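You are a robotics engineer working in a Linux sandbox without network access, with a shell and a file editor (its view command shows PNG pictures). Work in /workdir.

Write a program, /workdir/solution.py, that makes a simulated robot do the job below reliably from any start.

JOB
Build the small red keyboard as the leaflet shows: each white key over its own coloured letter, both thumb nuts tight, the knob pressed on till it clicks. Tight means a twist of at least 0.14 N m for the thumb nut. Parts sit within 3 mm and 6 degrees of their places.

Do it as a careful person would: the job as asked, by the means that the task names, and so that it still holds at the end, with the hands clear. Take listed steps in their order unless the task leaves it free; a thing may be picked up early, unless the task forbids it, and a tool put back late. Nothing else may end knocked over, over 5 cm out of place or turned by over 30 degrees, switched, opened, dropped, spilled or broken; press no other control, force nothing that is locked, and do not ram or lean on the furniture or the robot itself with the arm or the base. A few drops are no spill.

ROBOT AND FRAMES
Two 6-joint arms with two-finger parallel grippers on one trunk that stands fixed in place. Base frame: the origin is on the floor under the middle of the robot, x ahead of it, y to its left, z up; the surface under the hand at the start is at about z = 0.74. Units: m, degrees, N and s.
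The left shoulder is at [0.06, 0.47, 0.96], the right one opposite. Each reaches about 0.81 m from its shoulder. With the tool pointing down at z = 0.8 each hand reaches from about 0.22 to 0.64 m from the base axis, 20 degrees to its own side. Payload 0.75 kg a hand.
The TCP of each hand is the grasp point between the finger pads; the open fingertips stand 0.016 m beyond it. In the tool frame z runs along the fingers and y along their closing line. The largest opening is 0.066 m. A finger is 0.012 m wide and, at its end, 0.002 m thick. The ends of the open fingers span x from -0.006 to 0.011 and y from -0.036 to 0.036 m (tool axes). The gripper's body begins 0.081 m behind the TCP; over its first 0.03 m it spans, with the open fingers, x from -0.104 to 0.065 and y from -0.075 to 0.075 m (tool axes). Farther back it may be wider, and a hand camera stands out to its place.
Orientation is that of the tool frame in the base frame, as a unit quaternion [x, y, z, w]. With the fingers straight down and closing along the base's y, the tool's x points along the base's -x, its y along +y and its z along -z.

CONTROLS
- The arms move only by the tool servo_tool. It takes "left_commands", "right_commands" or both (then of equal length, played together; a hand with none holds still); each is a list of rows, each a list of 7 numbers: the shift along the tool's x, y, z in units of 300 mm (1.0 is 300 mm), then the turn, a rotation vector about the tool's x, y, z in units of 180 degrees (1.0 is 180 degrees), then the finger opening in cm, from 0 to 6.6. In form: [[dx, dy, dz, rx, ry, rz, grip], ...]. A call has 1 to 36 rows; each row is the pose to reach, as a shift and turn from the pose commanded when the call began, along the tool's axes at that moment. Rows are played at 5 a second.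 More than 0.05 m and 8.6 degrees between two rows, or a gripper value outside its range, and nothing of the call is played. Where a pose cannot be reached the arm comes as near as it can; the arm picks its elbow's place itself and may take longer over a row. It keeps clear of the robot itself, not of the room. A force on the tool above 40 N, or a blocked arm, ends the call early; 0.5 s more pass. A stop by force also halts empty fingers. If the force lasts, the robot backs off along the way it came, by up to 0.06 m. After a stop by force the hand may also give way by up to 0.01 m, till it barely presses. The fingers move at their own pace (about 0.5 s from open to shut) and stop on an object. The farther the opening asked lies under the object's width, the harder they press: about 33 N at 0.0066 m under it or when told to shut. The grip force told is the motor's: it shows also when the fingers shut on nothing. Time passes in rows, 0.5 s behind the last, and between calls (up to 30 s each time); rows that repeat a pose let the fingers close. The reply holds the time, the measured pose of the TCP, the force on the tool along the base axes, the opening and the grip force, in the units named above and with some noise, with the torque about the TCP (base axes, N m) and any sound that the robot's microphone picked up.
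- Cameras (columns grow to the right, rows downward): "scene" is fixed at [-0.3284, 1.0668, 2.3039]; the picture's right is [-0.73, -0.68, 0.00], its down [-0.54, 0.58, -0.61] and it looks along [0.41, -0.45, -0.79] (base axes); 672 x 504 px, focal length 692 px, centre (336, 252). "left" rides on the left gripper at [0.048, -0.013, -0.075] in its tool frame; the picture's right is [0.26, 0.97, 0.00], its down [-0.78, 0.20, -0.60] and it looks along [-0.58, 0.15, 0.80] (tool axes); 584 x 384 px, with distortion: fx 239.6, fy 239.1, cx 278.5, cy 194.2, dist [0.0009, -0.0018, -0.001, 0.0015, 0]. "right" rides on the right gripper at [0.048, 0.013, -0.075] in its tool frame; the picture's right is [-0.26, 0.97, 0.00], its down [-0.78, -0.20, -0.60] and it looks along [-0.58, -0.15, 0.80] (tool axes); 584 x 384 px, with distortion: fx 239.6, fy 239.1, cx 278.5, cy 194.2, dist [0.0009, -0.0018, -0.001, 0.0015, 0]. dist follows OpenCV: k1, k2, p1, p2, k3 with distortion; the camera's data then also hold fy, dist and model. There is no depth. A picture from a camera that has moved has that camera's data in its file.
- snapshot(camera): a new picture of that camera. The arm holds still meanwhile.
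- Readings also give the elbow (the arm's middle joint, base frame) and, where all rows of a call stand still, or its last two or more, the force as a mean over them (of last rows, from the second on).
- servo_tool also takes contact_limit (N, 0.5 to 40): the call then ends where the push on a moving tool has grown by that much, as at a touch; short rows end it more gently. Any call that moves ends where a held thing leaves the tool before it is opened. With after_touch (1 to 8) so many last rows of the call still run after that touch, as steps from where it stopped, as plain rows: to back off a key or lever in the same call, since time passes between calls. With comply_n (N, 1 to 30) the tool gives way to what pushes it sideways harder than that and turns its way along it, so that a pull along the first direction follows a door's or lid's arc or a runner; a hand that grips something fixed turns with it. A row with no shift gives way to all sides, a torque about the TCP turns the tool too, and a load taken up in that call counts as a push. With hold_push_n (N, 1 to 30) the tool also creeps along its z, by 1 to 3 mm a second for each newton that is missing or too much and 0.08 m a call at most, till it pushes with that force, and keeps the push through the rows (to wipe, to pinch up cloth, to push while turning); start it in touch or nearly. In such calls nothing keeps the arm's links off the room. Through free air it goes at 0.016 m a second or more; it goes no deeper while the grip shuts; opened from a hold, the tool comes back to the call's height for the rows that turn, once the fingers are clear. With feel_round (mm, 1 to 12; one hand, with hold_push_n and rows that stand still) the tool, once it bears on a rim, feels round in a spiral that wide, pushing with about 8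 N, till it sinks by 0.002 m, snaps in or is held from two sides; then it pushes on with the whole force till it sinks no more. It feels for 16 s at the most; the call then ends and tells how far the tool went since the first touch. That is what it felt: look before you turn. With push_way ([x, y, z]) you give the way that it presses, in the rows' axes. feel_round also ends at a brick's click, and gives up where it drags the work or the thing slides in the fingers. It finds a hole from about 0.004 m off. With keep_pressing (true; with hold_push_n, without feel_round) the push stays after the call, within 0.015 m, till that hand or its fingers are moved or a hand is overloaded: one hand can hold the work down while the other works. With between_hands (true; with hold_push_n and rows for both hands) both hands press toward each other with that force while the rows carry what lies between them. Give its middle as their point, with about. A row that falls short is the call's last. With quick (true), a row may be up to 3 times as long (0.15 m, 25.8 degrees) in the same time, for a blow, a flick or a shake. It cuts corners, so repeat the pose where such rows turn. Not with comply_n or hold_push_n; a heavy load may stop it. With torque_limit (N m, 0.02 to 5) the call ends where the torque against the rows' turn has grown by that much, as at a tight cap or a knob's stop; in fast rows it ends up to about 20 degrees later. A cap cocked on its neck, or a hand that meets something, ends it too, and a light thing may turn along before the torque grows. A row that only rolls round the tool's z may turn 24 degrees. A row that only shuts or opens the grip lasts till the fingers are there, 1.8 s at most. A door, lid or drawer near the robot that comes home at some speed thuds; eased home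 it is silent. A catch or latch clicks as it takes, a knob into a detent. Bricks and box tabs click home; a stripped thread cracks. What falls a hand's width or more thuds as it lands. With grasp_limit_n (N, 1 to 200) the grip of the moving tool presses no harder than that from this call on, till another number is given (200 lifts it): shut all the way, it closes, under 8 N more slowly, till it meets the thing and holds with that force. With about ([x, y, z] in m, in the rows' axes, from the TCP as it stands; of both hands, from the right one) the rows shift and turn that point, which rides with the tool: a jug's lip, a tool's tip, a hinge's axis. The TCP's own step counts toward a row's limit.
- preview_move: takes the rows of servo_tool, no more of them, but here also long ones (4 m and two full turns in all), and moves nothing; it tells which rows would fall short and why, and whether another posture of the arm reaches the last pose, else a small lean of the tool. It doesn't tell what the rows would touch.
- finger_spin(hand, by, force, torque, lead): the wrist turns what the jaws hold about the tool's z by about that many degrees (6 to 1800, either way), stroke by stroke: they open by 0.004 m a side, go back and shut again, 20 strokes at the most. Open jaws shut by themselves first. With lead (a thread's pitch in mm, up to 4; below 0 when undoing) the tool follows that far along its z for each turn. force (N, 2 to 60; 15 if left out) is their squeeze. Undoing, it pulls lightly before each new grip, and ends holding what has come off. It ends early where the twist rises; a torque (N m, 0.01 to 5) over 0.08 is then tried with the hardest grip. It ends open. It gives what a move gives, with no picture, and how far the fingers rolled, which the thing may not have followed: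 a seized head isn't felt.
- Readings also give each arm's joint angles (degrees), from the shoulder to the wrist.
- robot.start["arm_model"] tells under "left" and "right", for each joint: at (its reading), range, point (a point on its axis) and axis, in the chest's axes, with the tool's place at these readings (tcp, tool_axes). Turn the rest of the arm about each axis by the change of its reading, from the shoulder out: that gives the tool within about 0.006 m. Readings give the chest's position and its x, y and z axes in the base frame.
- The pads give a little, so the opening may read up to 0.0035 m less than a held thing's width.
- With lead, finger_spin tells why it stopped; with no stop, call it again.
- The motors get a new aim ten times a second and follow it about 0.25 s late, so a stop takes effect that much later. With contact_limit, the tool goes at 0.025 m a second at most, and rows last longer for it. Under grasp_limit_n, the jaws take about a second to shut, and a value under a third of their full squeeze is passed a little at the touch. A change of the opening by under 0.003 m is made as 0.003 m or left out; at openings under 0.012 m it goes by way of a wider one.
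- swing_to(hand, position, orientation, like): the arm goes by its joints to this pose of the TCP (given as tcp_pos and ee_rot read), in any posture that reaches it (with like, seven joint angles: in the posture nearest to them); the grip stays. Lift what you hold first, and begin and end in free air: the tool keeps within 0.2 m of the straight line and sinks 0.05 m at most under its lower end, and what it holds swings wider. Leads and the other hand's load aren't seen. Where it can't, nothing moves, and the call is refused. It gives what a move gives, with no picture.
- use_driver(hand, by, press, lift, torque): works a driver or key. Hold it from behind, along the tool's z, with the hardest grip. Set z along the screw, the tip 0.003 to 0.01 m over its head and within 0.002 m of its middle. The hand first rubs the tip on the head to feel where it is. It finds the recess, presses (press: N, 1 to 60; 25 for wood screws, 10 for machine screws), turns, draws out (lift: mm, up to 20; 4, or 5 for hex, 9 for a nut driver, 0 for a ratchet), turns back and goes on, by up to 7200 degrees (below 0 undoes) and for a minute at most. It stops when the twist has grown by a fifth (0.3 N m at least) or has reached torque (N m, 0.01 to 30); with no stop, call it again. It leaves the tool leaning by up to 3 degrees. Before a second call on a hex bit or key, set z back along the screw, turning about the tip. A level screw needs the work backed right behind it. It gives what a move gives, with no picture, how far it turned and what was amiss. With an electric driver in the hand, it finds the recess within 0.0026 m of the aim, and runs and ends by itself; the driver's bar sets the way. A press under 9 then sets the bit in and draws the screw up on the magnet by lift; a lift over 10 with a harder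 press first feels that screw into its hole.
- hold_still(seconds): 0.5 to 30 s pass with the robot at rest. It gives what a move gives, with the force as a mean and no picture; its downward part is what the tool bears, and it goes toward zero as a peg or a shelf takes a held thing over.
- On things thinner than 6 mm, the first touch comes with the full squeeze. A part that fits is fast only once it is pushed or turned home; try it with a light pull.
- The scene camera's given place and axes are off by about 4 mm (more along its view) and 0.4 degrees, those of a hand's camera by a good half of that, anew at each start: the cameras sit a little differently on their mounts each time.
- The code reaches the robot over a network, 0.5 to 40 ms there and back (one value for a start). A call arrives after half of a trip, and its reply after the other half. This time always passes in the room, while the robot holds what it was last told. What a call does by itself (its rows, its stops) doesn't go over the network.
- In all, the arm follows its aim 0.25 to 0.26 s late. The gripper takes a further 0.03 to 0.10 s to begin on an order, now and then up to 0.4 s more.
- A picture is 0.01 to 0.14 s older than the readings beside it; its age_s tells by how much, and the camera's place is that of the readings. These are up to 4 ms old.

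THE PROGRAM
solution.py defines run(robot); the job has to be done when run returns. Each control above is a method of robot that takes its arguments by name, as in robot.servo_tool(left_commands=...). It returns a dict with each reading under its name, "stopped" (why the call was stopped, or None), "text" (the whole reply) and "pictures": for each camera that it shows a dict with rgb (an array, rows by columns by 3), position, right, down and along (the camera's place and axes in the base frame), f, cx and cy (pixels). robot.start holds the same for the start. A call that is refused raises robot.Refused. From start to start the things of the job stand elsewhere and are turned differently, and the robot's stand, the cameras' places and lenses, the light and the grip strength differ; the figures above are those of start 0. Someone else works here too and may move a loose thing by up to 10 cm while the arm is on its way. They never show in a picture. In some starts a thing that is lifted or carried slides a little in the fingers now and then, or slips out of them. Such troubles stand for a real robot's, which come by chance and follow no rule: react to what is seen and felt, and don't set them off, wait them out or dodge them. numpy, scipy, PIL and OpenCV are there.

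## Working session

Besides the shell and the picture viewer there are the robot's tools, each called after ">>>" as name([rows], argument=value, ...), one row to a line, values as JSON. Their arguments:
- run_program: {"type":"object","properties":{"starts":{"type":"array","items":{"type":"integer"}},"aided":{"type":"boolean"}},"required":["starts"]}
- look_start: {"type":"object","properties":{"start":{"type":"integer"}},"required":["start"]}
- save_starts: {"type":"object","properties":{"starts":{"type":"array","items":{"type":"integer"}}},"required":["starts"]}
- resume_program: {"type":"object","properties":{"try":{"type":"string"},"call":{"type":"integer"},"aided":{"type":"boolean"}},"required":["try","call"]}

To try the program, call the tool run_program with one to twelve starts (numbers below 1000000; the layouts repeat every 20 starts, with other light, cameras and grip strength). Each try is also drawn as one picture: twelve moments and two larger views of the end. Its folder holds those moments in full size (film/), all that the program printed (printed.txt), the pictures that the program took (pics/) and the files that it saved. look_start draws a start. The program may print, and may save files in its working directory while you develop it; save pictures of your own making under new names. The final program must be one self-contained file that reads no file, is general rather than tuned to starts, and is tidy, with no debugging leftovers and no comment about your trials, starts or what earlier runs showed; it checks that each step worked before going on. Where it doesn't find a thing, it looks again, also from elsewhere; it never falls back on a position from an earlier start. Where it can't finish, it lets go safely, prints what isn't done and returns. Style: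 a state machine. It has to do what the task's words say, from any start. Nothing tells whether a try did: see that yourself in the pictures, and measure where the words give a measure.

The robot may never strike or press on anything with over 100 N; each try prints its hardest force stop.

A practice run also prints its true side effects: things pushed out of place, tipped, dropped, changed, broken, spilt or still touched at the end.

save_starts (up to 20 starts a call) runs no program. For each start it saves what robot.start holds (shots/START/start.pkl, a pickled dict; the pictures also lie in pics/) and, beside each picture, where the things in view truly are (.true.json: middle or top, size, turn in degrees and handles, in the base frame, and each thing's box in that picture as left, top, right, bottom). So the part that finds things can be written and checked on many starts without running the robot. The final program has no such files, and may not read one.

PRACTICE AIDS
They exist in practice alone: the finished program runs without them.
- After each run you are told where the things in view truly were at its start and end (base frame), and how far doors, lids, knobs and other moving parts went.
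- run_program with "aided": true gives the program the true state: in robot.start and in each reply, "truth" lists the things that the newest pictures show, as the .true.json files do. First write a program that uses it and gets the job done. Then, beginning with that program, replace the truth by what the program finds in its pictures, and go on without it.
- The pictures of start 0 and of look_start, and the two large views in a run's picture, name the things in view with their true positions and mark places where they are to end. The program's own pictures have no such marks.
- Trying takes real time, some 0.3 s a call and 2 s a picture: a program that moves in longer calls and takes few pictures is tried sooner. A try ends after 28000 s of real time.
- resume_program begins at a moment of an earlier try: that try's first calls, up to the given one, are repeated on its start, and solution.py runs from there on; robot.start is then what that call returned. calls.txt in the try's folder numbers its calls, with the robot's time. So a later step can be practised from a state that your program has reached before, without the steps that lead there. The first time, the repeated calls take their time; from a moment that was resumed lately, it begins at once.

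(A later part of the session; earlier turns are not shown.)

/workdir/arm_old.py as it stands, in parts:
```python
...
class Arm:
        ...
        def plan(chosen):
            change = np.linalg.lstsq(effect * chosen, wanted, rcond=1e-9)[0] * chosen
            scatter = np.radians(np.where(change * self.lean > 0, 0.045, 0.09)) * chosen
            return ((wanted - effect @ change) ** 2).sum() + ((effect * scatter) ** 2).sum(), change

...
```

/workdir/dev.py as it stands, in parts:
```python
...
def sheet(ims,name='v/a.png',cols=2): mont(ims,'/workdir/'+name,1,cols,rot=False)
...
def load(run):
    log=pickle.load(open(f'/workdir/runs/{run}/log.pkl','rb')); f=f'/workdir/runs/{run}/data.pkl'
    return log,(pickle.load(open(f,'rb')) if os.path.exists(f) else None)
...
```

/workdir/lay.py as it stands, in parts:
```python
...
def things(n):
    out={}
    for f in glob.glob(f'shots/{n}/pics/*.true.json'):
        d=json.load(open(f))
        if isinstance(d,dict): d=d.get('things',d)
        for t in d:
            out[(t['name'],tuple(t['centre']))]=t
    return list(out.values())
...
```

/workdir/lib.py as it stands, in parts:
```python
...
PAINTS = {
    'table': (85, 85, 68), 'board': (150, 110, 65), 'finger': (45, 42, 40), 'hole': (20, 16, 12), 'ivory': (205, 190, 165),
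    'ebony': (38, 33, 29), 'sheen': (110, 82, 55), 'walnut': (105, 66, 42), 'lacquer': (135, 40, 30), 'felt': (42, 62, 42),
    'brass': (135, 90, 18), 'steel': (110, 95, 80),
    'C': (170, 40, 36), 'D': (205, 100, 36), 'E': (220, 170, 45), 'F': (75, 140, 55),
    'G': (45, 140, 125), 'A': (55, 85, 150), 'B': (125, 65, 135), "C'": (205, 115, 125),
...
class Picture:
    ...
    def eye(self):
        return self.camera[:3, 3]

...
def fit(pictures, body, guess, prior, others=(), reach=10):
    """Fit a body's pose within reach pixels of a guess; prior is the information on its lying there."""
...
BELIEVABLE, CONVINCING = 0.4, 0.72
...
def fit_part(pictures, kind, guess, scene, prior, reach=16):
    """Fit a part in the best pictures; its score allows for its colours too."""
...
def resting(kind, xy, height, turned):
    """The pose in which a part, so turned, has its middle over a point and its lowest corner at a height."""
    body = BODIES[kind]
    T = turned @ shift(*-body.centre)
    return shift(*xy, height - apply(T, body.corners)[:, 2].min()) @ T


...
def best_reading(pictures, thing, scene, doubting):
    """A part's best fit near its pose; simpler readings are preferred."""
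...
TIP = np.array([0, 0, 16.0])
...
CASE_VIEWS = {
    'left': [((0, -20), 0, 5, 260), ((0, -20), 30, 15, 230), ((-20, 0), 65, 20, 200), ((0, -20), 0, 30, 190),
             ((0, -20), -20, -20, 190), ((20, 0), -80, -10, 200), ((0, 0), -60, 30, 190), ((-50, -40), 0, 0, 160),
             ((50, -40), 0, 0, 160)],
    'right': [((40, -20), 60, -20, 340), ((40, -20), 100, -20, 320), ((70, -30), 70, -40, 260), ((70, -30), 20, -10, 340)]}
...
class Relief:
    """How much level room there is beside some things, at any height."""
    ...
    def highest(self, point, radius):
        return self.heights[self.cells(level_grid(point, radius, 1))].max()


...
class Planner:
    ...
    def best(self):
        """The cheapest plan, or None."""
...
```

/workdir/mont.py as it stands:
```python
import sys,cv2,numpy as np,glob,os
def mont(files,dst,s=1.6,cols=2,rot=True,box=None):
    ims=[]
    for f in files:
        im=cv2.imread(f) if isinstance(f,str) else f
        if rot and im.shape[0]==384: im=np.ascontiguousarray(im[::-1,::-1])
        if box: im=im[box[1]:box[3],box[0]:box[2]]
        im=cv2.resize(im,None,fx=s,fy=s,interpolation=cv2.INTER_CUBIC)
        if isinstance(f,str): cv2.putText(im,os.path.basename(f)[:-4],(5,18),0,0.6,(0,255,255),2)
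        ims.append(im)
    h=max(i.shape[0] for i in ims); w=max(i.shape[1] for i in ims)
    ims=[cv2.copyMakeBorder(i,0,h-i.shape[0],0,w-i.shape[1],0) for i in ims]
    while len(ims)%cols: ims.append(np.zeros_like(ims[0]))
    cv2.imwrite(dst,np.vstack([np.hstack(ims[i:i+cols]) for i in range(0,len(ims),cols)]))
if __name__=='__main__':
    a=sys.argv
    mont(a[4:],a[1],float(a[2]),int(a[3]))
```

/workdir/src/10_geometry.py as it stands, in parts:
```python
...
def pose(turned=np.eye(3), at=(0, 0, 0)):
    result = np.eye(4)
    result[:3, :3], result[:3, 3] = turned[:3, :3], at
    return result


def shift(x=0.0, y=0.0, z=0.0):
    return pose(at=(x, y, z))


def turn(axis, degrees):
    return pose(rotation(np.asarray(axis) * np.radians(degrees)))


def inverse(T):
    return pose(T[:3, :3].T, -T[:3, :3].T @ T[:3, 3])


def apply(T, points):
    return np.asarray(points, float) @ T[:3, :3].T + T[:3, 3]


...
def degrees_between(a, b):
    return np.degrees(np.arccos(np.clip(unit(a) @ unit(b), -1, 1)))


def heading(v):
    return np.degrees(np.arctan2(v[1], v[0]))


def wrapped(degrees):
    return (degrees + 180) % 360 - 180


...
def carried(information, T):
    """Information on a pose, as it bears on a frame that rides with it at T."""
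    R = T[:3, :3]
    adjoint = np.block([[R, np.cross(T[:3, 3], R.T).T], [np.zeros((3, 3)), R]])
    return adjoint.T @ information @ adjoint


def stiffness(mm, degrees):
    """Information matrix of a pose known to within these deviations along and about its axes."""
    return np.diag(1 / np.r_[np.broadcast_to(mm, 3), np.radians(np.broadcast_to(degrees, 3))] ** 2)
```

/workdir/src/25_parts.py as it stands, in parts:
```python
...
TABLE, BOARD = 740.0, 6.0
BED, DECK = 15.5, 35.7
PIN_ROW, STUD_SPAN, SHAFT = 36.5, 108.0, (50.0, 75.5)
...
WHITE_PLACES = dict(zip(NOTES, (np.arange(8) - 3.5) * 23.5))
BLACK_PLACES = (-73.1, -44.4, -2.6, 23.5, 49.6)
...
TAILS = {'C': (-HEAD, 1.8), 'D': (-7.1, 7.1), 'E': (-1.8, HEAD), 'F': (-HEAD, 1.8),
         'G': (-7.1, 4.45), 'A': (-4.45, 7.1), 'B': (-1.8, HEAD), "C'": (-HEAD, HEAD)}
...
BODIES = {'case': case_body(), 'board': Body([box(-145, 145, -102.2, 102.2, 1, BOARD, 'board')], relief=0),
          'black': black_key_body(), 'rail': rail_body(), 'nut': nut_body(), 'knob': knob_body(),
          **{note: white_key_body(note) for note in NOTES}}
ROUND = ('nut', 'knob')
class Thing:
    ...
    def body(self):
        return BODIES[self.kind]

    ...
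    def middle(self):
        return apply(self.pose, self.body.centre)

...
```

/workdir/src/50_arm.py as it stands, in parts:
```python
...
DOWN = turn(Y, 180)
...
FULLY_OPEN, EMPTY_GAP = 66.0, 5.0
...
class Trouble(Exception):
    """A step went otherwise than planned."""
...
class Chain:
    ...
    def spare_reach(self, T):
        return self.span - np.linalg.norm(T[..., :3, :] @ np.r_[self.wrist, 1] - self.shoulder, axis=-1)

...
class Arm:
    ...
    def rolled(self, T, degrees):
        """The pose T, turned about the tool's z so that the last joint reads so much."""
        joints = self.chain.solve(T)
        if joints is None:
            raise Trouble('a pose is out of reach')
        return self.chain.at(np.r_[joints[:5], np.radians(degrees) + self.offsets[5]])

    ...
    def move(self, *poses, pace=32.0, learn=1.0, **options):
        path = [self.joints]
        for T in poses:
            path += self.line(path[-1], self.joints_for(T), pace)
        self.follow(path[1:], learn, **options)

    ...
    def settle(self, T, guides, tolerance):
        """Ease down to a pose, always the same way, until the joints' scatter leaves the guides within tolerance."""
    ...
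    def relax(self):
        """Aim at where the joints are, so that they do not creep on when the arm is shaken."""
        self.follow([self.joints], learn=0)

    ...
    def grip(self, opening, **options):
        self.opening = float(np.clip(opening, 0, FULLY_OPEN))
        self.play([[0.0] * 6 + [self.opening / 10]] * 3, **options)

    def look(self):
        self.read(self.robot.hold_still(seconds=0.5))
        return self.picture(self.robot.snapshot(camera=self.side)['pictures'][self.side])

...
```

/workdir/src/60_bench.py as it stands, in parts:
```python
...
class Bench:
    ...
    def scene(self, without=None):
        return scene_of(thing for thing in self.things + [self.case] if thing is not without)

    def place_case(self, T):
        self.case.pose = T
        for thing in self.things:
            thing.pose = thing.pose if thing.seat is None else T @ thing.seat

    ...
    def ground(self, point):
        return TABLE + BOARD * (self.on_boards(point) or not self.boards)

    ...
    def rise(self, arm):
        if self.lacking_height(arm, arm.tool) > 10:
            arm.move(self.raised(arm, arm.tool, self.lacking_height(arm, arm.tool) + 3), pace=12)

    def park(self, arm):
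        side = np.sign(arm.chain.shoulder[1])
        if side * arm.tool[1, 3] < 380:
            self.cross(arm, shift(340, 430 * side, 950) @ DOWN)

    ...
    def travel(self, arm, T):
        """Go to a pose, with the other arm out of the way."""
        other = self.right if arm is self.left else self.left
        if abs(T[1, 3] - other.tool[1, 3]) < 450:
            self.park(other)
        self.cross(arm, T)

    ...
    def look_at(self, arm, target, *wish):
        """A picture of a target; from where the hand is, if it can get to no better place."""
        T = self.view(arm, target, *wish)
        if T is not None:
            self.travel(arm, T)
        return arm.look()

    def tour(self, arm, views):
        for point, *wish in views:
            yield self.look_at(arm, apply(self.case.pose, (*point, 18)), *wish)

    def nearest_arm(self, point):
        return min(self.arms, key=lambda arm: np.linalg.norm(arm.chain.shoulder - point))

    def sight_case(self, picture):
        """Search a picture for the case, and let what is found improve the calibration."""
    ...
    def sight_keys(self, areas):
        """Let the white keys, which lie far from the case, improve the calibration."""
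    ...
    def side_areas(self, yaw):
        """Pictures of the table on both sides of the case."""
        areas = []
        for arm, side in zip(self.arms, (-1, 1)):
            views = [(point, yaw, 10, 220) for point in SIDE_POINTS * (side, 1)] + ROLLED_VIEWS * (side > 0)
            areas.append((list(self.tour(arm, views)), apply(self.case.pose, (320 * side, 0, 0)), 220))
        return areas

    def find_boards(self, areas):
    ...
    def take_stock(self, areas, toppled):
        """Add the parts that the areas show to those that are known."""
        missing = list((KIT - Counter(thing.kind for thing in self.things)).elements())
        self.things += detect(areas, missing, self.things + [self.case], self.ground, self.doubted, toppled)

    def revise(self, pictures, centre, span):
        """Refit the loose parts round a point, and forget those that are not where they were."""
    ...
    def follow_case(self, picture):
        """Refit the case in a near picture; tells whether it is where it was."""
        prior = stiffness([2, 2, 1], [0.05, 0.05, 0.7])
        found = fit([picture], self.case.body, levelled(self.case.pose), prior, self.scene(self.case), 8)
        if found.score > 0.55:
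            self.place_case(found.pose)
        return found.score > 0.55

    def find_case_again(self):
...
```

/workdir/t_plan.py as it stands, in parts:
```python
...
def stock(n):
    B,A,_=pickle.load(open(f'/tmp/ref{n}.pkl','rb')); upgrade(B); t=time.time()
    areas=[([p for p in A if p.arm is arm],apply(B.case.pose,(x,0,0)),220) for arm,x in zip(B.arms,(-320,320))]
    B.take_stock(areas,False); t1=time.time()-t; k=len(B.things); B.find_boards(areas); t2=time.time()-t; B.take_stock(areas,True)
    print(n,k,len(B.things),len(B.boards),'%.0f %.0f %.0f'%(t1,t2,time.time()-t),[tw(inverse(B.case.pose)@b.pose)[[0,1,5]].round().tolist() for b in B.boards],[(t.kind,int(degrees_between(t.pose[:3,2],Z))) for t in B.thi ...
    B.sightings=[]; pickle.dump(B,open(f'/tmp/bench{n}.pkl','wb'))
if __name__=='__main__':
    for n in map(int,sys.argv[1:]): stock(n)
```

```bash
cd /workdir && cat > src/80_builder.py <<'E'
# ---------------------------------------------------------------------------
# The job, as a state machine: each state is a method that gives the next one.
# ---------------------------------------------------------------------------

class Step:
    """A part's seat in the case's frame and the holes that lead it there.

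    The holes meet their pins at `touch` over the seat; the fingertips have to stay `tips` over it.
    """

    def __init__(self, name, kind, seat, holes, touch, tips):
        self.name, self.kind, self.seat, self.holes, self.touch, self.tips = name, kind, seat, holes, touch, tips


STEPS = (
    [Step(f'white key {note}', note, shift(x, -20, BED), [(sum(TAILS[note]) / 2, 56.5, 0), (0, -35.5, 0)], 19, 22)
     for note, x in WHITE_PLACES.items()]
    + [Step(f'black key {number}', 'black', shift(x, 5, BED), [(0, 31.5, 0), (0, -26.5, 0)], 19, 23)
       for number, x in enumerate(BLACK_PLACES, 1)]
    + [Step('rail', 'rail', shift(0, PIN_ROW, DECK) @ turn(Z, 90), [(0, STUD_SPAN, 0), (0, -STUD_SPAN, 0)], 23.5, 5)]
    + [Step(f'{side} thumb nut', 'nut', shift(x, PIN_ROW, DECK + 14), [(0, 0, 0)], 9.3, 4)
       for side, x in (('left', -STUD_SPAN), ('right', STUD_SPAN))]
    + [Step('knob', 'knob', shift(*SHAFT, 39.5), [(0, 0, 0)], 9.5, 4)])

IN_HAND = stiffness([3, 0.7, 3], [1.5, 4, 1.2])
WOUND_BACK, STROKE, TIGHT = 125.0, 285.0, 0.14
TROUBLES_PER_STEP, SEARCHES = 14, 6


class Builder:
    def __init__(self, robot):
        self.robot, self.bench, self.steps = robot, Bench(robot), list(STEPS)
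        self.part = self.plan = self.focus = None
        self.failed, self.troubles, self.searches = [], 0, 0
        self.resume = self.calibrate

    def run(self):
        state = self.calibrate
        while state:
            try:
                state = state()
            except (Trouble, self.robot.Refused) as trouble:
                self.troubles += 1
                print(f'{state.__name__}: {trouble}')
                state = None if state == self.finish else self.finish if state == self.give_up else (
                    self.give_up if self.troubles > TROUBLES_PER_STEP else self.recover)

    @property
    def step(self):
        return self.steps[0]

    # Getting to know the bench

    def calibrate(self):
        bench = self.bench
        if not bench.sightings:
            bench.sight_case(bench.left.picture(self.robot.start['pictures']['left']))
        for arm in bench.arms:
            for picture in bench.tour(arm, CASE_VIEWS[arm.side]):
                bench.sight_case(picture)
            if sum(sighting.picture.arm is arm for sighting in bench.sightings) < 2:
                raise Trouble(f'the {arm.side} camera does not make out the case')
        self.resume = self.survey
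        return self.survey

    def survey(self):
        bench = self.bench
        areas = bench.side_areas(0)
        bench.sight_keys(areas)
        bench.take_stock(areas, False)
        bench.find_boards(areas)
        bench.take_stock(areas, True)
        self.resume = self.draw_near
        return self.draw_near

    def draw_near(self):
        """Pull the case by its front lip if the left arm cannot get over its far stud."""
        bench, arm = self.bench, self.bench.left
        far_stud = shift(STUD_SPAN, PIN_ROW, 100) @ DOWN
        pull = next((pull for pull in range(44) if arm.chain.spare_reach(bench.case.pose @ shift(y=-pull) @ far_stud) > 12), 44)
        self.resume = self.choose
        if pull:
            lip = bench.case.pose @ shift(0, -93.35, BED + 1.5) @ turn(Z, 180) @ DOWN @ shift(*-TIP)
            arm.opening = 24
            bench.travel(arm, shift(z=30) @ lip)
            arm.settle(shift(z=8) @ lip, [TIP], 1)
            arm.move(lip, pace=3, learn=0)
            arm.grip(0)
            arm.move(shift(*-pull * bench.case.pose[:3, 1]) @ lip, pace=3, learn=0)
            arm.relax()
            arm.grip(20)
            bench.find_case_again()
        return self.choose

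    def search(self):
        """Look for missing parts: near where one was last, then everywhere, and again from other sides."""
        bench = self.bench
        if self.searches == SEARCHES:
            print(f'{self.step.name}: not found')
            return self.give_up
        yaw = (0, 60, -60)[self.searches // 2]
        if self.searches % 2 == 0 and self.focus is not None:
            arm, centre = bench.nearest_arm(self.focus), np.r_[self.focus[:2], TABLE + 15]
            pictures = [bench.look_at(arm, centre + (x, y, 0), yaw + more, 10, 220)
                        for x, y, more in ((-50, 0, 0), (40, 60, 30), (40, -60, -30))]
            areas = [(pictures, centre, 150)]
        else:
            areas = bench.side_areas(yaw)
            bench.find_boards(areas)
        self.searches += 1
        for area in areas:
            bench.revise(*area)
        for toppled in (False, True):
            bench.take_stock(areas, toppled)
        return self.choose

    # Fetching a part

    def plan_for(self, part):
        return Planner(self.bench, part, self.step.seat, self.failed).best()

    def choose(self):
        if not self.steps:
            return self.finish
        parts = [thing for thing in self.bench.loose if thing.kind == self.step.kind]
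        for self.part in sorted(parts, key=lambda part: (part is not self.part, -part.middle[1])):
            self.plan = self.plan_for(self.part)
            if self.plan:
                return self.inspect
        if parts:
            self.focus = parts[0].middle
            print(f'{self.step.name}: no way to grip it')
        return self.search

    def forget_part(self):
        self.focus = self.part.middle
        self.bench.things.remove(self.part)
        return self.search

    def inspect(self):
        """Look at the part from near by, and plan anew from what is seen."""
        bench, part, arm = self.bench, self.part, self.plan.arm
        arm.opening = FULLY_OPEN
        self.pictures = []
        for yaw in (0, 50):
            self.pictures.append(bench.look_at(arm, part.middle, yaw, 5, 175))
            found = best_reading(self.pictures, part, bench.scene(part), True)
            if found.score > (CONVINCING if part.kind in ROUND else 0.55):
                break
        if found.score < BELIEVABLE:
            bench.doubted.append(part)
            return self.forget_part()
        part.pose = found.pose
        for other in bench.loose:
            if other is not part and np.linalg.norm(other.middle - part.middle) < 90:
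                found = best_reading(self.pictures, other, bench.scene(other), False)
                other.pose = found.pose if found.score > 0.5 else other.pose
        self.plan = self.plan_for(part)
        return self.pick if self.plan else self.choose

    def pick(self):
        bench, part, arm, grasp = self.bench, self.part, self.plan.arm, self.plan.grasp
        part.pose = part.pose @ self.plan.symmetry
        tips = apply(part.pose @ grasp.tool, TIP)
        clear = Relief(bench.case.middle, bench.scene()).highest(tips, grasp.opening / 2 + 12) - tips[2] + 5
        arm.opening = grasp.opening
        bench.travel(arm, shift(z=max(clear + 12, Planner.HOVER)) @ part.pose @ grasp.tool)
        found = fit_part([arm.look()], part.kind, part.pose, bench.scene(part), stiffness([3, 3, 1], [0.7, 0.7, 1.5]))
        if found.score < 0.3:
            bench.rise(arm)
            self.failed.append(grasp)
            return self.forget_part()
        part.pose = found.pose
        goal = part.pose @ grasp.tool
        self.failed.append(grasp)
        arm.settle(shift(z=clear) @ goal, [TIP], 0.7)
        arm.move(goal, pace=3, learn=0)
        if arm.tool[2, 3] > goal[2, 3] + 3:
            raise Trouble('the fingers do not get down beside the part')
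        arm.grip(0, grasp_limit_n=200)
        if not -4 < arm.gap - grasp.width < 7:
            raise Trouble('the fingers have not closed on the part')
        self.failed.pop()
        arm.load, arm.held = part, inverse(grasp.tool)
        arm.held[[0, 2], 3] = (inverse(arm.tool) @ part.pose)[[0, 2], 3]
        arm.move(shift(z=clear + 5) @ arm.tool, pace=6)
        return self.align if self.plan.rest is None else self.set_down

    def see_load(self, arm):
        """Take a picture and find from it how the part sits in the fingers."""
        picture, part = arm.look(), arm.load
        prior = carried(IN_HAND, shift(z=-12) @ arm.held)
        found = fit([picture], part.body, picture.tool @ arm.held, prior, self.bench.scene(part), 20)
        if found.score < 0.45:
            raise Trouble('the part does not sit in the fingers as it should')
        arm.held, part.pose = inverse(picture.tool) @ found.pose, found.pose
        return picture

    def let_go(self, arm, slack):
        arm.load = None
        arm.grip(arm.gap + 2 * slack)

    def set_down(self):
        bench, arm, rest = self.bench, self.plan.arm, self.plan.rest
        bench.travel(arm, shift(z=Planner.HOVER + 10) @ rest @ inverse(arm.held))
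        self.see_load(arm)
        goal = rest @ inverse(arm.held)
        arm.move(shift(z=30) @ goal, pace=8)
        arm.move(shift(z=0.3) @ goal, pace=3, learn=0)
        self.let_go(arm, (self.plan.grasp.opening - self.plan.grasp.width) / 2)
        self.part.pose = rest
        arm.move(shift(z=self.part.top - apply(arm.tool, TIP)[2] + 8) @ arm.tool, pace=5)
        return self.choose

    # Building a part in

    def goal(self, height):
        """The tool's pose that holds the part so far over its seat."""
        arm = self.bench.left
        T = self.bench.case.pose @ shift(z=height) @ self.step.seat
        if self.step.kind in ROUND:
            T = T @ turn(Z, self.yaw)
        return T @ inverse(arm.held)

    def align(self):
        """Bring the held part to rest just over its pins."""
        bench, arm, step = self.bench, self.bench.left, self.step
        if step.kind in ROUND:
            self.yaw = 0.0
            T = self.goal(step.touch)
            self.yaw = wrapped(heading(arm.rolled(T, WOUND_BACK if step.kind == 'nut' else 30)[:3, 0]) - heading(T[:3, 0]))
        bench.travel(arm, self.goal(step.touch + 16))
        if not bench.follow_case(self.see_load(arm)):
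            bench.find_case_again()
            raise Trouble('the case was not where it had been')
        arm.settle(self.goal(step.touch + 3.5), apply(arm.held, step.holes), 0.45)
        return {'nut': self.screw, 'knob': self.press}.get(step.kind, self.insert)

    def off_seat(self, T, height=0.0):
        """How far the worst of a part's holes is, sideways and in height, from a place over its seat."""
        seat = self.bench.case.pose @ shift(z=height) @ self.step.seat
        off = apply(T, self.step.holes) - apply(seat, self.step.holes)
        return np.linalg.norm(off[:, :2], axis=1).max(), np.abs(off[:, 2]).max()

    def insert(self):
        arm, step = self.bench.left, self.step
        height = max(1.0, step.tips - apply(inverse(arm.held), TIP)[2])
        arm.move(self.goal(step.touch - 7), pace=1.5, learn=0)
        arm.move(self.goal(height), pace=3, learn=0)
        self.see_load(arm)
        sideways, high = self.off_seat(self.part.pose, height)
        if sideways > 3 or high > 3:
            raise Trouble('the part has not gone onto its pins')
        self.let_go(arm, 3)
        self.part.pose = self.bench.case.pose @ step.seat
        arm.move(shift(z=25) @ arm.tool, pace=6)
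        return self.check

    def check(self):
        """See that the part sits in its seat."""
        bench, arm, part = self.bench, self.bench.left, self.part
        arm.opening = FULLY_OPEN
        for yaw in (0, 40):
            picture = bench.look_at(arm, part.middle, yaw, 10, 170)
            bench.follow_case(picture)
            found = fit([picture], part.body, bench.case.pose @ self.step.seat, stiffness(4, 3), bench.scene(part), 10)
            if found.score > 0.5 and max(self.off_seat(found.pose)) < 2.5:
                part.seat = self.steps.pop(0).seat
                bench.place_case(bench.case.pose)
                self.failed, self.troubles, self.searches = [], 0, 0
                return self.choose
        part.pose = found.pose
        raise Trouble('the part does not sit in its seat')

    def screw(self):
        return self.finish

    def press(self):
        return self.finish

    # Ending

    def recover(self):
        """After a trouble: get clear, and go on with what is still in the hand or look what has become of it."""
        bench = self.bench
        for arm in bench.arms:
            if arm.load and arm.gap < EMPTY_GAP:
                arm.load, arm.opening = None, 30
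                bench.rise(arm)
                return self.forget_part()
            if not arm.load and arm.opening == 0:
                arm.grip(arm.gap + 10)
            bench.rise(arm)
            if arm.load:
                return self.align if self.plan.rest is None else self.set_down
        return self.resume

    def give_up(self):
        return self.finish

    def finish(self):
        for arm in self.bench.arms:
            self.bench.park(arm)
        print('Not done: ' + ', '.join(step.name for step in self.steps) if self.steps else 'The keyboard is built.')


def run(robot):
    Builder(robot).run()
E
cat > t_plan2.py <<'E'
from dev import *
def sketch(B,marks,n):
    im=np.full((330,830,3),50,np.uint8); c=B.case.middle
    P=lambda p:np.int32(np.c_[(c[1]+470-p[:,1])*.8,(c[0]+190-p[:,0])*.8])
    for th in B.boards+[B.case]+B.things:
        for pc in th.body.pieces[:2]: cv2.fillConvexPoly(im,cv2.convexHull(P(apply(th.pose,pc.corners))),PAINTS[pc.paint][::-1])
    for k,T,tool,op in marks:
        for pc in BODIES[k].pieces[:2]: cv2.polylines(im,[cv2.convexHull(P(apply(T,pc.corners)))],True,(0,255,0),1)
        cv2.putText(im,k[:2],tuple(map(int,P(T[None,:3,3])[0])),0,.4,(0,255,255),1)
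    cv2.putText(im,str(n),(5,20),0,.7,(0,255,255),2); return im
def describe(pl,th):
    g=pl.grasp; tip=apply(g.tool,TIP)
    return '%s%s%.1f(y%d p%d s%d)'%(th.kind[:2],':' if pl.rest is None else '>'+pl.arm.side[0],pl.cost,tip[1] if th.kind not in ROUND else 0,round(degrees_between(g.tool[:3,2],-Z)),(g.opening-g.width)/2)
if __name__=='__main__':
  ims=[]
  for n in map(int,sys.argv[1:]):
    B=pickle.load(open(f'/tmp/bench{n}.pkl','rb')); B0=pickle.load(open(f'/tmp/bench{n}.pkl','rb')); t=time.time(); out=[]; marks=[]
    for st in STEPS:
        parts=sorted([x for x in B.loose if x.kind==st.kind],key=lambda x:-x.middle[1]); th=parts[0]
        for k in range(5):
            pl=Planner(B,th,st.seat,[]).best()
            if pl is None: out.append(th.kind+' NONE'); break
            if pl.rest is not None or pl.cost>1.5: out.append(describe(pl,th))
            if pl.rest is None: break
            th.pose=pl.rest if not(th.kind in ROUND and pl.rest[2,2]>.5) else resting(th.kind,pl.rest[:2,3],B.ground(pl.rest[:3,3]),np.eye(4)); marks.append((th.kind,pl.rest,0,0))
        th.seat=st.seat; B.place_case(B.case.pose)
    print(n,'%.0fs'%(time.time()-t),' '.join(out)); ims.append(sketch(B0,marks,n))
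  sheet(ims,'v/plan%s.png'%sys.argv[1],2)
E
export OMP_NUM_THREADS=1 OPENBLAS_NUM_THREADS=1; python -c "import dev"; (python t_plan2.py 8 9 10 11 12 13 > /tmp/o1 2>&1 & sleep 2; python t_plan2.py 14 15 16 17 18 19 >/tmp/o2 2>&1; wait); cat /tmp/o1 /tmp/o2
```

```text
8 14s D>r5.4(y-30 p0 s7) F NONE C'>r5.2(y-30 p0 s7) bl>r4.1(y-24 p0 s7) bl>r4.3(y-24 p0 s7) nu>r8.9(y0 p15 s7) kn>r3.5(y0 p0 s7)
9 13s F>r4.6(y-30 p0 s7) C'>l6.7(y3 p30 s7) bl>r4.2(y-8 p15 s7) nu>l3.9(y0 p30 s7) kn>r4.5(y0 p15 s7)
10 12s F>r4.6(y-30 p0 s7) C'>r4.0(y-30 p0 s7) bl>r3.4(y-8 p0 s7) bl>r3.7(y-8 p0 s7)
11 11s F>r4.3(y-30 p0 s7) C'>r3.9(y-30 p0 s7) bl>r3.5(y-8 p0 s7) kn>r3.4(y0 p0 s7)
12 18s F>r4.7(y-30 p0 s7) C'>r3.9(y-30 p0 s7) bl>l4.8(y-8 p15 s7) bl>r4.0(y-8 p0 s7) nu>r3.4(y0 p0 s7) kn>r3.4(y0 p0 s7)
13 11s D>r5.9(y-52 p0 s7) F>r8.9(y3 p15 s6) C'>r4.9(y-30 p15 s7) bl>r3.9(y-8 p0 s7) kn>l3.6(y0 p15 s7)
14 18s F>r4.2(y-30 p0 s7) C'>r3.9(y-30 p0 s7) bl>r4.9(y-8 p0 s7) nu>r3.4(y0 p0 s7) kn>r3.5(y0 p0 s7)
15 16s D>r6.1(y-30 p0 s7) F>r6.4(y3 p0 s6) bl>l4.6(y-8 p15 s7) bl>r3.9(y-8 p0 s7) nu>r3.3(y0 p0 s7) nu>r4.7(y0 p15 s7) kn>r3.3(y0 p0 s7)
16 17s F>r5.1(y3 p0 s6) C'>r4.1(y-30 p0 s7) bl>r3.7(y-8 p0 s7) kn>r3.4(y0 p0 s7)
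17 15s F>r4.4(y-30 p0 s7) bl>r11.4(y-24 p30 s7) nu>r4.3(y0 p15 s7) nu>r3.3(y0 p0 s7)
18 16s D>r4.5(y-30 p0 s7) F>r4.9(y-30 p0 s7) A>l5.5(y-30 p30 s7) C'>r4.6(y-30 p0 s7) bl>r3.5(y-8 p0 s7) bl>r4.1(y-8 p0 s7) nu>r3.4(y0 p0 s7) nu>r3.6(y0 p0 s7) kn>r5.6(y0 p30 s7)
19 12s F>r4.3(y-30 p0 s7) C'>r4.5(y3 p0 s7) bl>r4.0(y-8 p0 s7) kn>r3.3(y0 p0 s7)
```

```bash
cd /workdir && python -c "
import cv2,numpy as np
cv2.imwrite('v/a.png',np.vstack([cv2.imread('v/plan8.png'),cv2.imread('v/plan14.png')]))"
```

```text
(no output)
```

View /workdir/v/a.png

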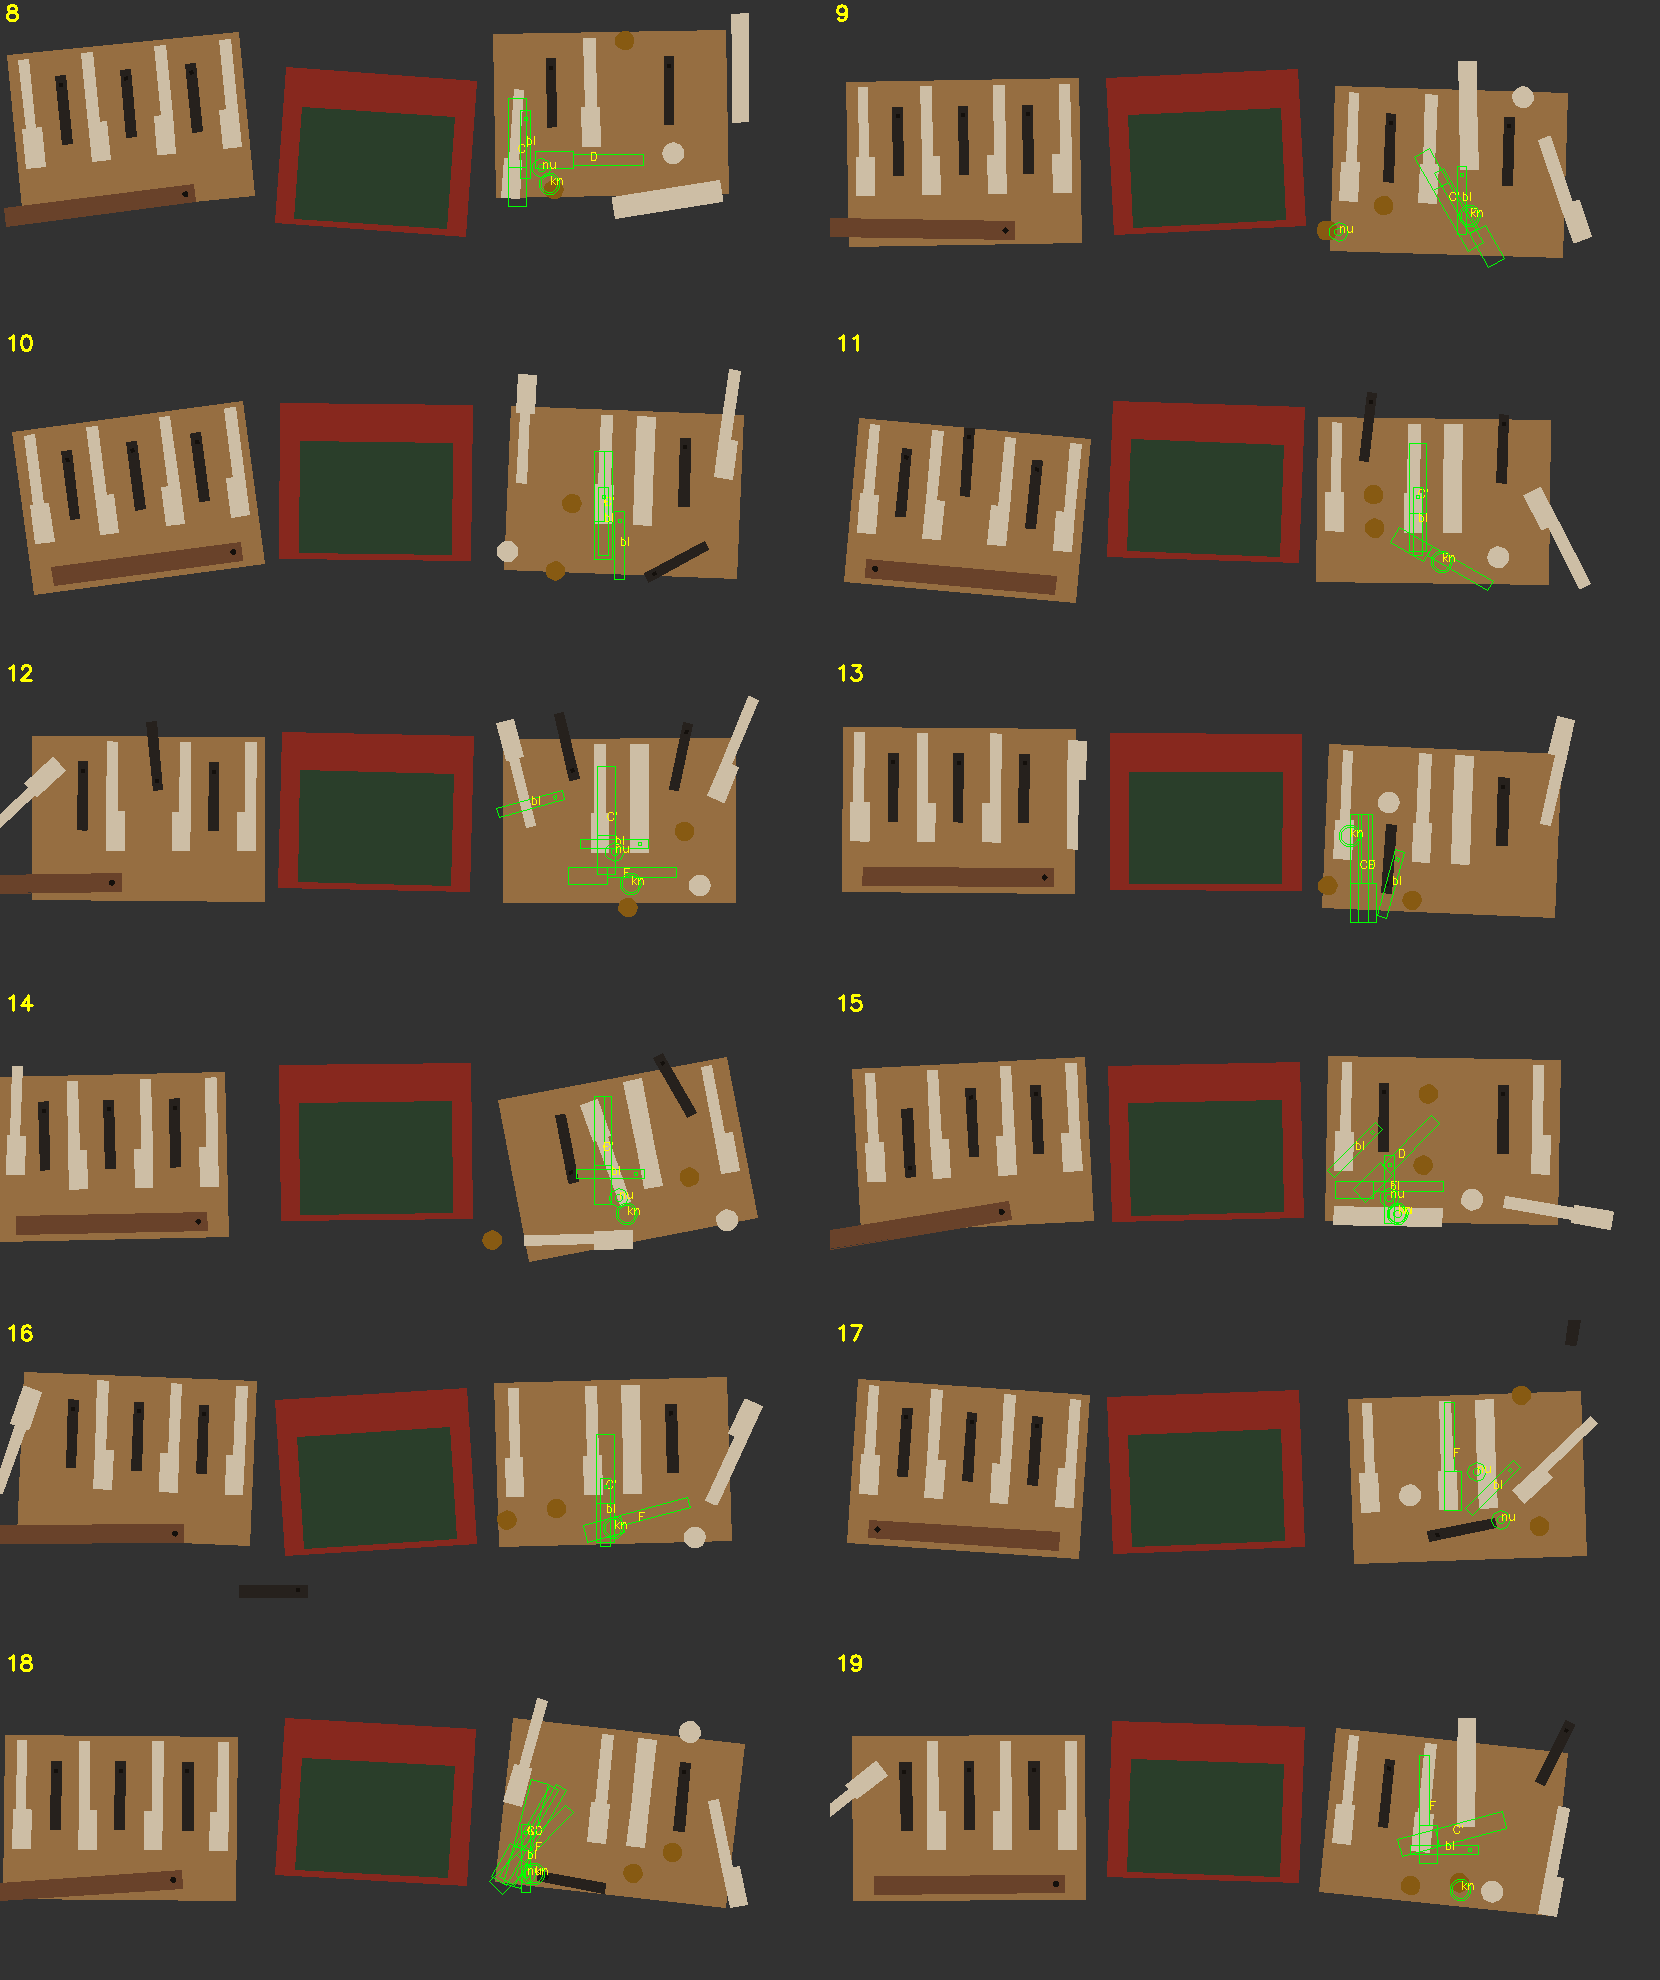

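```bash
cd /workdir && grep -n -B6 -A10 hold_push x_nut*.py | cut -c1-260 | tail -40; grep -l -i snap runs/01*/printed.txt; grep -h -i -B3 -A4 'snap' runs/01*/printed.txt | cut -c1-220 | tail -22; tail -22 $(ls runs/02[012]*/printed.txt | tail -1) | cut -c1-200
```

```text
runs/016_start10/printed.txt
at [ 0.19  0.23  4.71 -0.23 -0.06 60.11]
   | left_tcp_pos: [0.4894, 0.2289, 0.8069]; left_ft_force: [-5.9, 2.4, 2.5]; left_wrist_torque: [0.08, 0.03, 0.05]; left_finger_gap: 0.0197; left_grip_force: 23.0
at [ 0.46  1.07 -0.23 -0.24 -0.23 60.24]
   | left_tcp_pos: [0.49, 0.2286, 0.8018]; left_ft_force: [-6.2, 2.3, 11.3]; left_mean force: [-5.88, 2.96, 11.21]; left_wrist_torque: [0.13, 0.13, 0.07]; left_finger_gap: 0.0197; left_grip_force: 22.6; heard: snap
at [ 1.46  2.75 -3.22 -0.07 -0.65 60.32]
   | left_tcp_pos: [0.4914, 0.2276, 0.7988]; left_ft_force: [-10.2, 5.4, 21.0]; left_mean force: [-9.12, 4.27, 20.12]; left_wrist_torque: [0.08, 0.18, 0.15]; left_finger_gap: 0.0197; left_grip_force: 22.9
at [ 1.46  3.08 -3.44  0.01 -0.77 60.32]
   | left_tcp_pos: [0.4917, 0.2276, 0.7986]; left_ft_force: [-11.2, 4.4, 30.1]; left_mean force: [-11.01, 5.04, 29.55]; left_wrist_torque: [0.27, 0.5, 0.13]; left_finger_gap: 0.0197; left_grip_force: 23.0
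cal left 0.76 470 2.0 6
cal left 0.80 511 2.9 7
cal left 0.78 605 3.2 8
cal left 0.79 548 3.4 9
cal left 0.79 583 3.6 10
cal right None None 10
cal right None None 10
cal right None None 10
cal right None None 10
[array([ 0.  ,  0.25, -0.38, -3.79,  0.95, -3.4 ]), array([-0., -0.,  0.,  0., -0., -0.])] [470.74 346.94 740.9 ] -86.5590755764287
Traceback (most recent call last):
  File "solution.py", line 927, in run
    try: main(rec)
         ~~~~^^^^^
  File "solution.py", line 907, in main
    B.measure_arms()
    ~~~~~~~~~~~~~~^^
  File "solution.py", line 894, in measure_arms
    raise Trouble('the case was not seen often enough')
<run_path>.Trouble: the case was not seen often enough

calls 30 real 76 cpu 15
```

```bash
cd /workdir && grep -n -B8 -A10 hold_push runs/016_start10/solution.py | cut -c1-230; grep -l 'turned' runs/02*/printed.txt; cat runs/020_start10/printed.txt | cut -c1-260 | tail -16
```

```text
895-        snap(robot, L, 'down')
896-        if th.kind == 'nut':
897-            for k in range(4):
898-                L.read(robot.finger_spin(hand='left', by=1080, force=20, torque=0.2, lead=0.8)); where(); say(L.reply); snap(robot, L, 'spun')
899-                if 'twist' in L.reply['text'] and 'no stop' not in L.reply['text']: break
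900-            L.aim = L.joints
901-        else:
902-            for n in (10, 20, 28):
903:                L.play([[0.] * 7] * 15, hold_push_n=n); where(); say(L.reply)
904-            snap(robot, L, 'pushed'); L.aim = L.joints
905-        L.grip(40); B.rise(L); L.opening = 66
906-      B.look_at(L, apply(case, (0, 50, 50)), 0, -20, 200); snap(robot, L, 'end')
907-    finally: dump()
908-import pickle, time, traceback
909-np.set_printoptions(precision=2, suppress=True, linewidth=170)
910-class Recorder:
911-    def __init__(s, robot):
912-        s.robot, s.start, s.Refused, s.log = robot, robot.start, robot.Refused, [('start', {}, robot.start)]
913-    def __getattr__(s, name):
runs/020_start10/printed.txt
runs/021_start10/printed.txt
0.26 15 turned 23.7  0.13 [0.14, 0.17] 22.3 [66.0]
0.2 19 turned 23.5  0.11 [0.13, 0.11] 23.4 [42.0]
0.23 19 turned 23.6  0.06 [0.07, 0.02] 23.5 [18.0]
0.2 12 turned 23.3  0.12 [0.1, 0.09] 23.4 [13.0]
Traceback (most recent call last):
  File "solution.py", line 921, in run
    try: main(rec)
         ~~~~^^^^^
  File "solution.py", line 901, in main
    L.settle(goal(DECK + h), guides, .7); L.relax(); L.grip(0, grasp_limit_n=200); j = L.joints[5]
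    ~~~~~~~~^^^^^^^^^^^^^^^^^^^^^^^^^^^^
  File "solution.py", line 717, in settle
    raise Trouble('the hand does not come to rest where it should')
<run_path>.Trouble: the hand does not come to rest where it should

calls 99 real 156 cpu 1
```

```bash
cd /workdir && cat runs/021_start10/printed.txt | cut -c1-330 | tail -16; tail -32 runs/019_start10/printed.txt | cut -c1-150
```

```text
0.14 15 turned 2.3 stopped in row 3 ( -0.09 False 23.1 [65.0]
0.17 15 turned 23.2  0.23 [0.09, 0.1] 22.8 [62.0]
0.2 15 turned 3.1 stopped in row 4 ( -0.16 False 23.4 [60.0]
0.23 15 turned 5.6 stopped in row 6 ( -0.14 False 23.3 [59.0]
0.26 15 turned 23.0  0.2 [0.26, 0.19] 22.7 [57.0]
0.2 19 turned 5.2 stopped in row 6 ( 0.0 False 23.0 [56.0]
0.23 19 turned 23.2  0.12 [0.15, 0.14] 23.4 [54.0]
0.14 15 turned 7.1 stopped in row 6 ( -0.01 False 23.0 [54.0]
0.17 15 turned 7.3 stopped in row 7 ( -0.16 False 22.8 [54.0]
, 1.0]]
fingers rolled: 12.0
strokes: 3
stopped: the arm has no room for the strokes [54.0]
s rolled: 60.0
strokes: 1 [50.0]
calls 95 real 172 cpu 1
back [ 1.66 -2.13  0.33] j5 124.4 lag -0.52 [0.0, 0.5, 0.0] -0.01 0.1  
      case [-0.52 -0.35  1.   -0.14 -0.05  0.5 ] 0.53 335 nut z 0.5 0.38
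set [ 0.   -0.77  0.74] j5 129.0 lag -0.13 [-2.0, -0.5, -0.3] 0.04 0.0  
turned [ 0.41 -4.19  0.23] j5 -171.0 lag -0.08 [-3.9, 0.1, 1.1] 0.04 11.4  
back [ 1.39 -3.61  0.55] j5 124.8 lag -0.26 [3.0, -0.3, -0.2] -0.02 0.1  
      case [-0.92 -1.59  1.23 -0.15 -0.04  0.5 ] 0.52 334 nut z 0.1 0.30
set [0.02 0.98 0.82] j5 129.4 lag -0.02 [2.1, 0.3, -0.8] 0.01 0.0  
turned [0.69 1.19 0.97] j5 48.7 lag 0.00 [0.6, 0.7, -0.2] -0.14 11.4 stopped in row 11 (left hand): the torque grew by the amount asked; the commanded
back [0.88 1.58 0.97] j5 125.1 lag 0.41 [1.7, -0.3, -0.4] -0.03 0.1  
      case [-0.26 -0.08  1.17 -0.16 -0.04  0.06] 0.53 341 nut z -1.8 0.30
set [-0.11 -0.14  0.27] j5 130.1 lag -0.00 [1.8, 0.0, 0.7] 0.02 0.0  
saved at call 97
gripped [ 0.18 -0.62  0.37] j5 130.0 lag -0.13 [-1.8, -0.3, 0.0] 0.06 23.0  
   tight [-0.23 -0.54  0.34] j5 120.8 lag 0.69 [-2.6, 0.1, 0.1] 0.2 23.2  
   tight [-0.81 -0.22  0.27] j5 110.7 lag 0.60 [4.0, -1.7, 0.8] 0.21 23.0  
   tight [-1.03  0.12  0.53] j5 100.7 lag 0.61 [-3.3, -0.1, -0.2] 0.21 22.8  
   tight [-1.08  0.84  0.67] j5 90.9 lag 0.81 [-2.3, 0.6, -0.5] 0.24 22.9  
   tight [-1.12  1.54  0.96] j5 80.6 lag 0.55 [-2.2, 0.2, -0.6] 0.22 23.2  
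   tight [-0.69  1.82  0.96] j5 70.5 lag 0.37 [0.3, 0.6, -0.8] 0.21 23.3  
   tight [-0.33  2.02  0.8 ] j5 60.9 lag 0.81 [2.5, -0.8, -0.2] 0.28 22.9  
   tight [0.15 2.27 1.19] j5 50.6 lag 0.50 [3.0, -1.0, -0.7] 0.28 23.2  
   tight [0.8  2.15 1.17] j5 40.5 lag 0.39 [1.5, -0.7, -0.1] 0.13 23.4  
   tight [1.33 1.89 1.11] j5 30.5 lag 0.39 [2.0, -1.9, 0.1] 0.29 22.5  
   tight [1.77 1.31 1.2 ] j5 20.4 lag 0.29 [-0.1, -0.7, -1.1] 0.25 23.2  
   tight [1.97 1.1  1.17] j5 10.3 lag 0.19 [0.7, -1.3, 0.0] 0.16 22.9  
open [1.67 1.51 1.13] j5 10.3 lag 0.04 [1.8, -0.5, -0.3] -0.02 0.2  
      case [ 0.16  0.24  1.05 -0.16 -0.05  0.2 ] 0.53 345 nut z -2.2 0.29
gripped [ 1.1  -0.25  1.25] j5 129.9 lag -0.20 [1.2, 0.6, -0.1] -0.03 22.7  
   tight [1.92 0.02 1.1 ] j5 121.5 lag 0.00 [-1.1, 0.2, 0.4] -0.06 22.8 stopped in row 12 (left hand): the torque grew by the amount asked; the comman
open [1.84 0.44 1.1 ] j5 122.0 lag 0.51 [2.5, -0.4, -0.5] -0.03 0.0  
      case [-0.05 -0.47  1.28 -0.08 -0.03 -0.24] 0.53 334 nut z -1.6 0.31
calls 126 real 247 cpu 2
```

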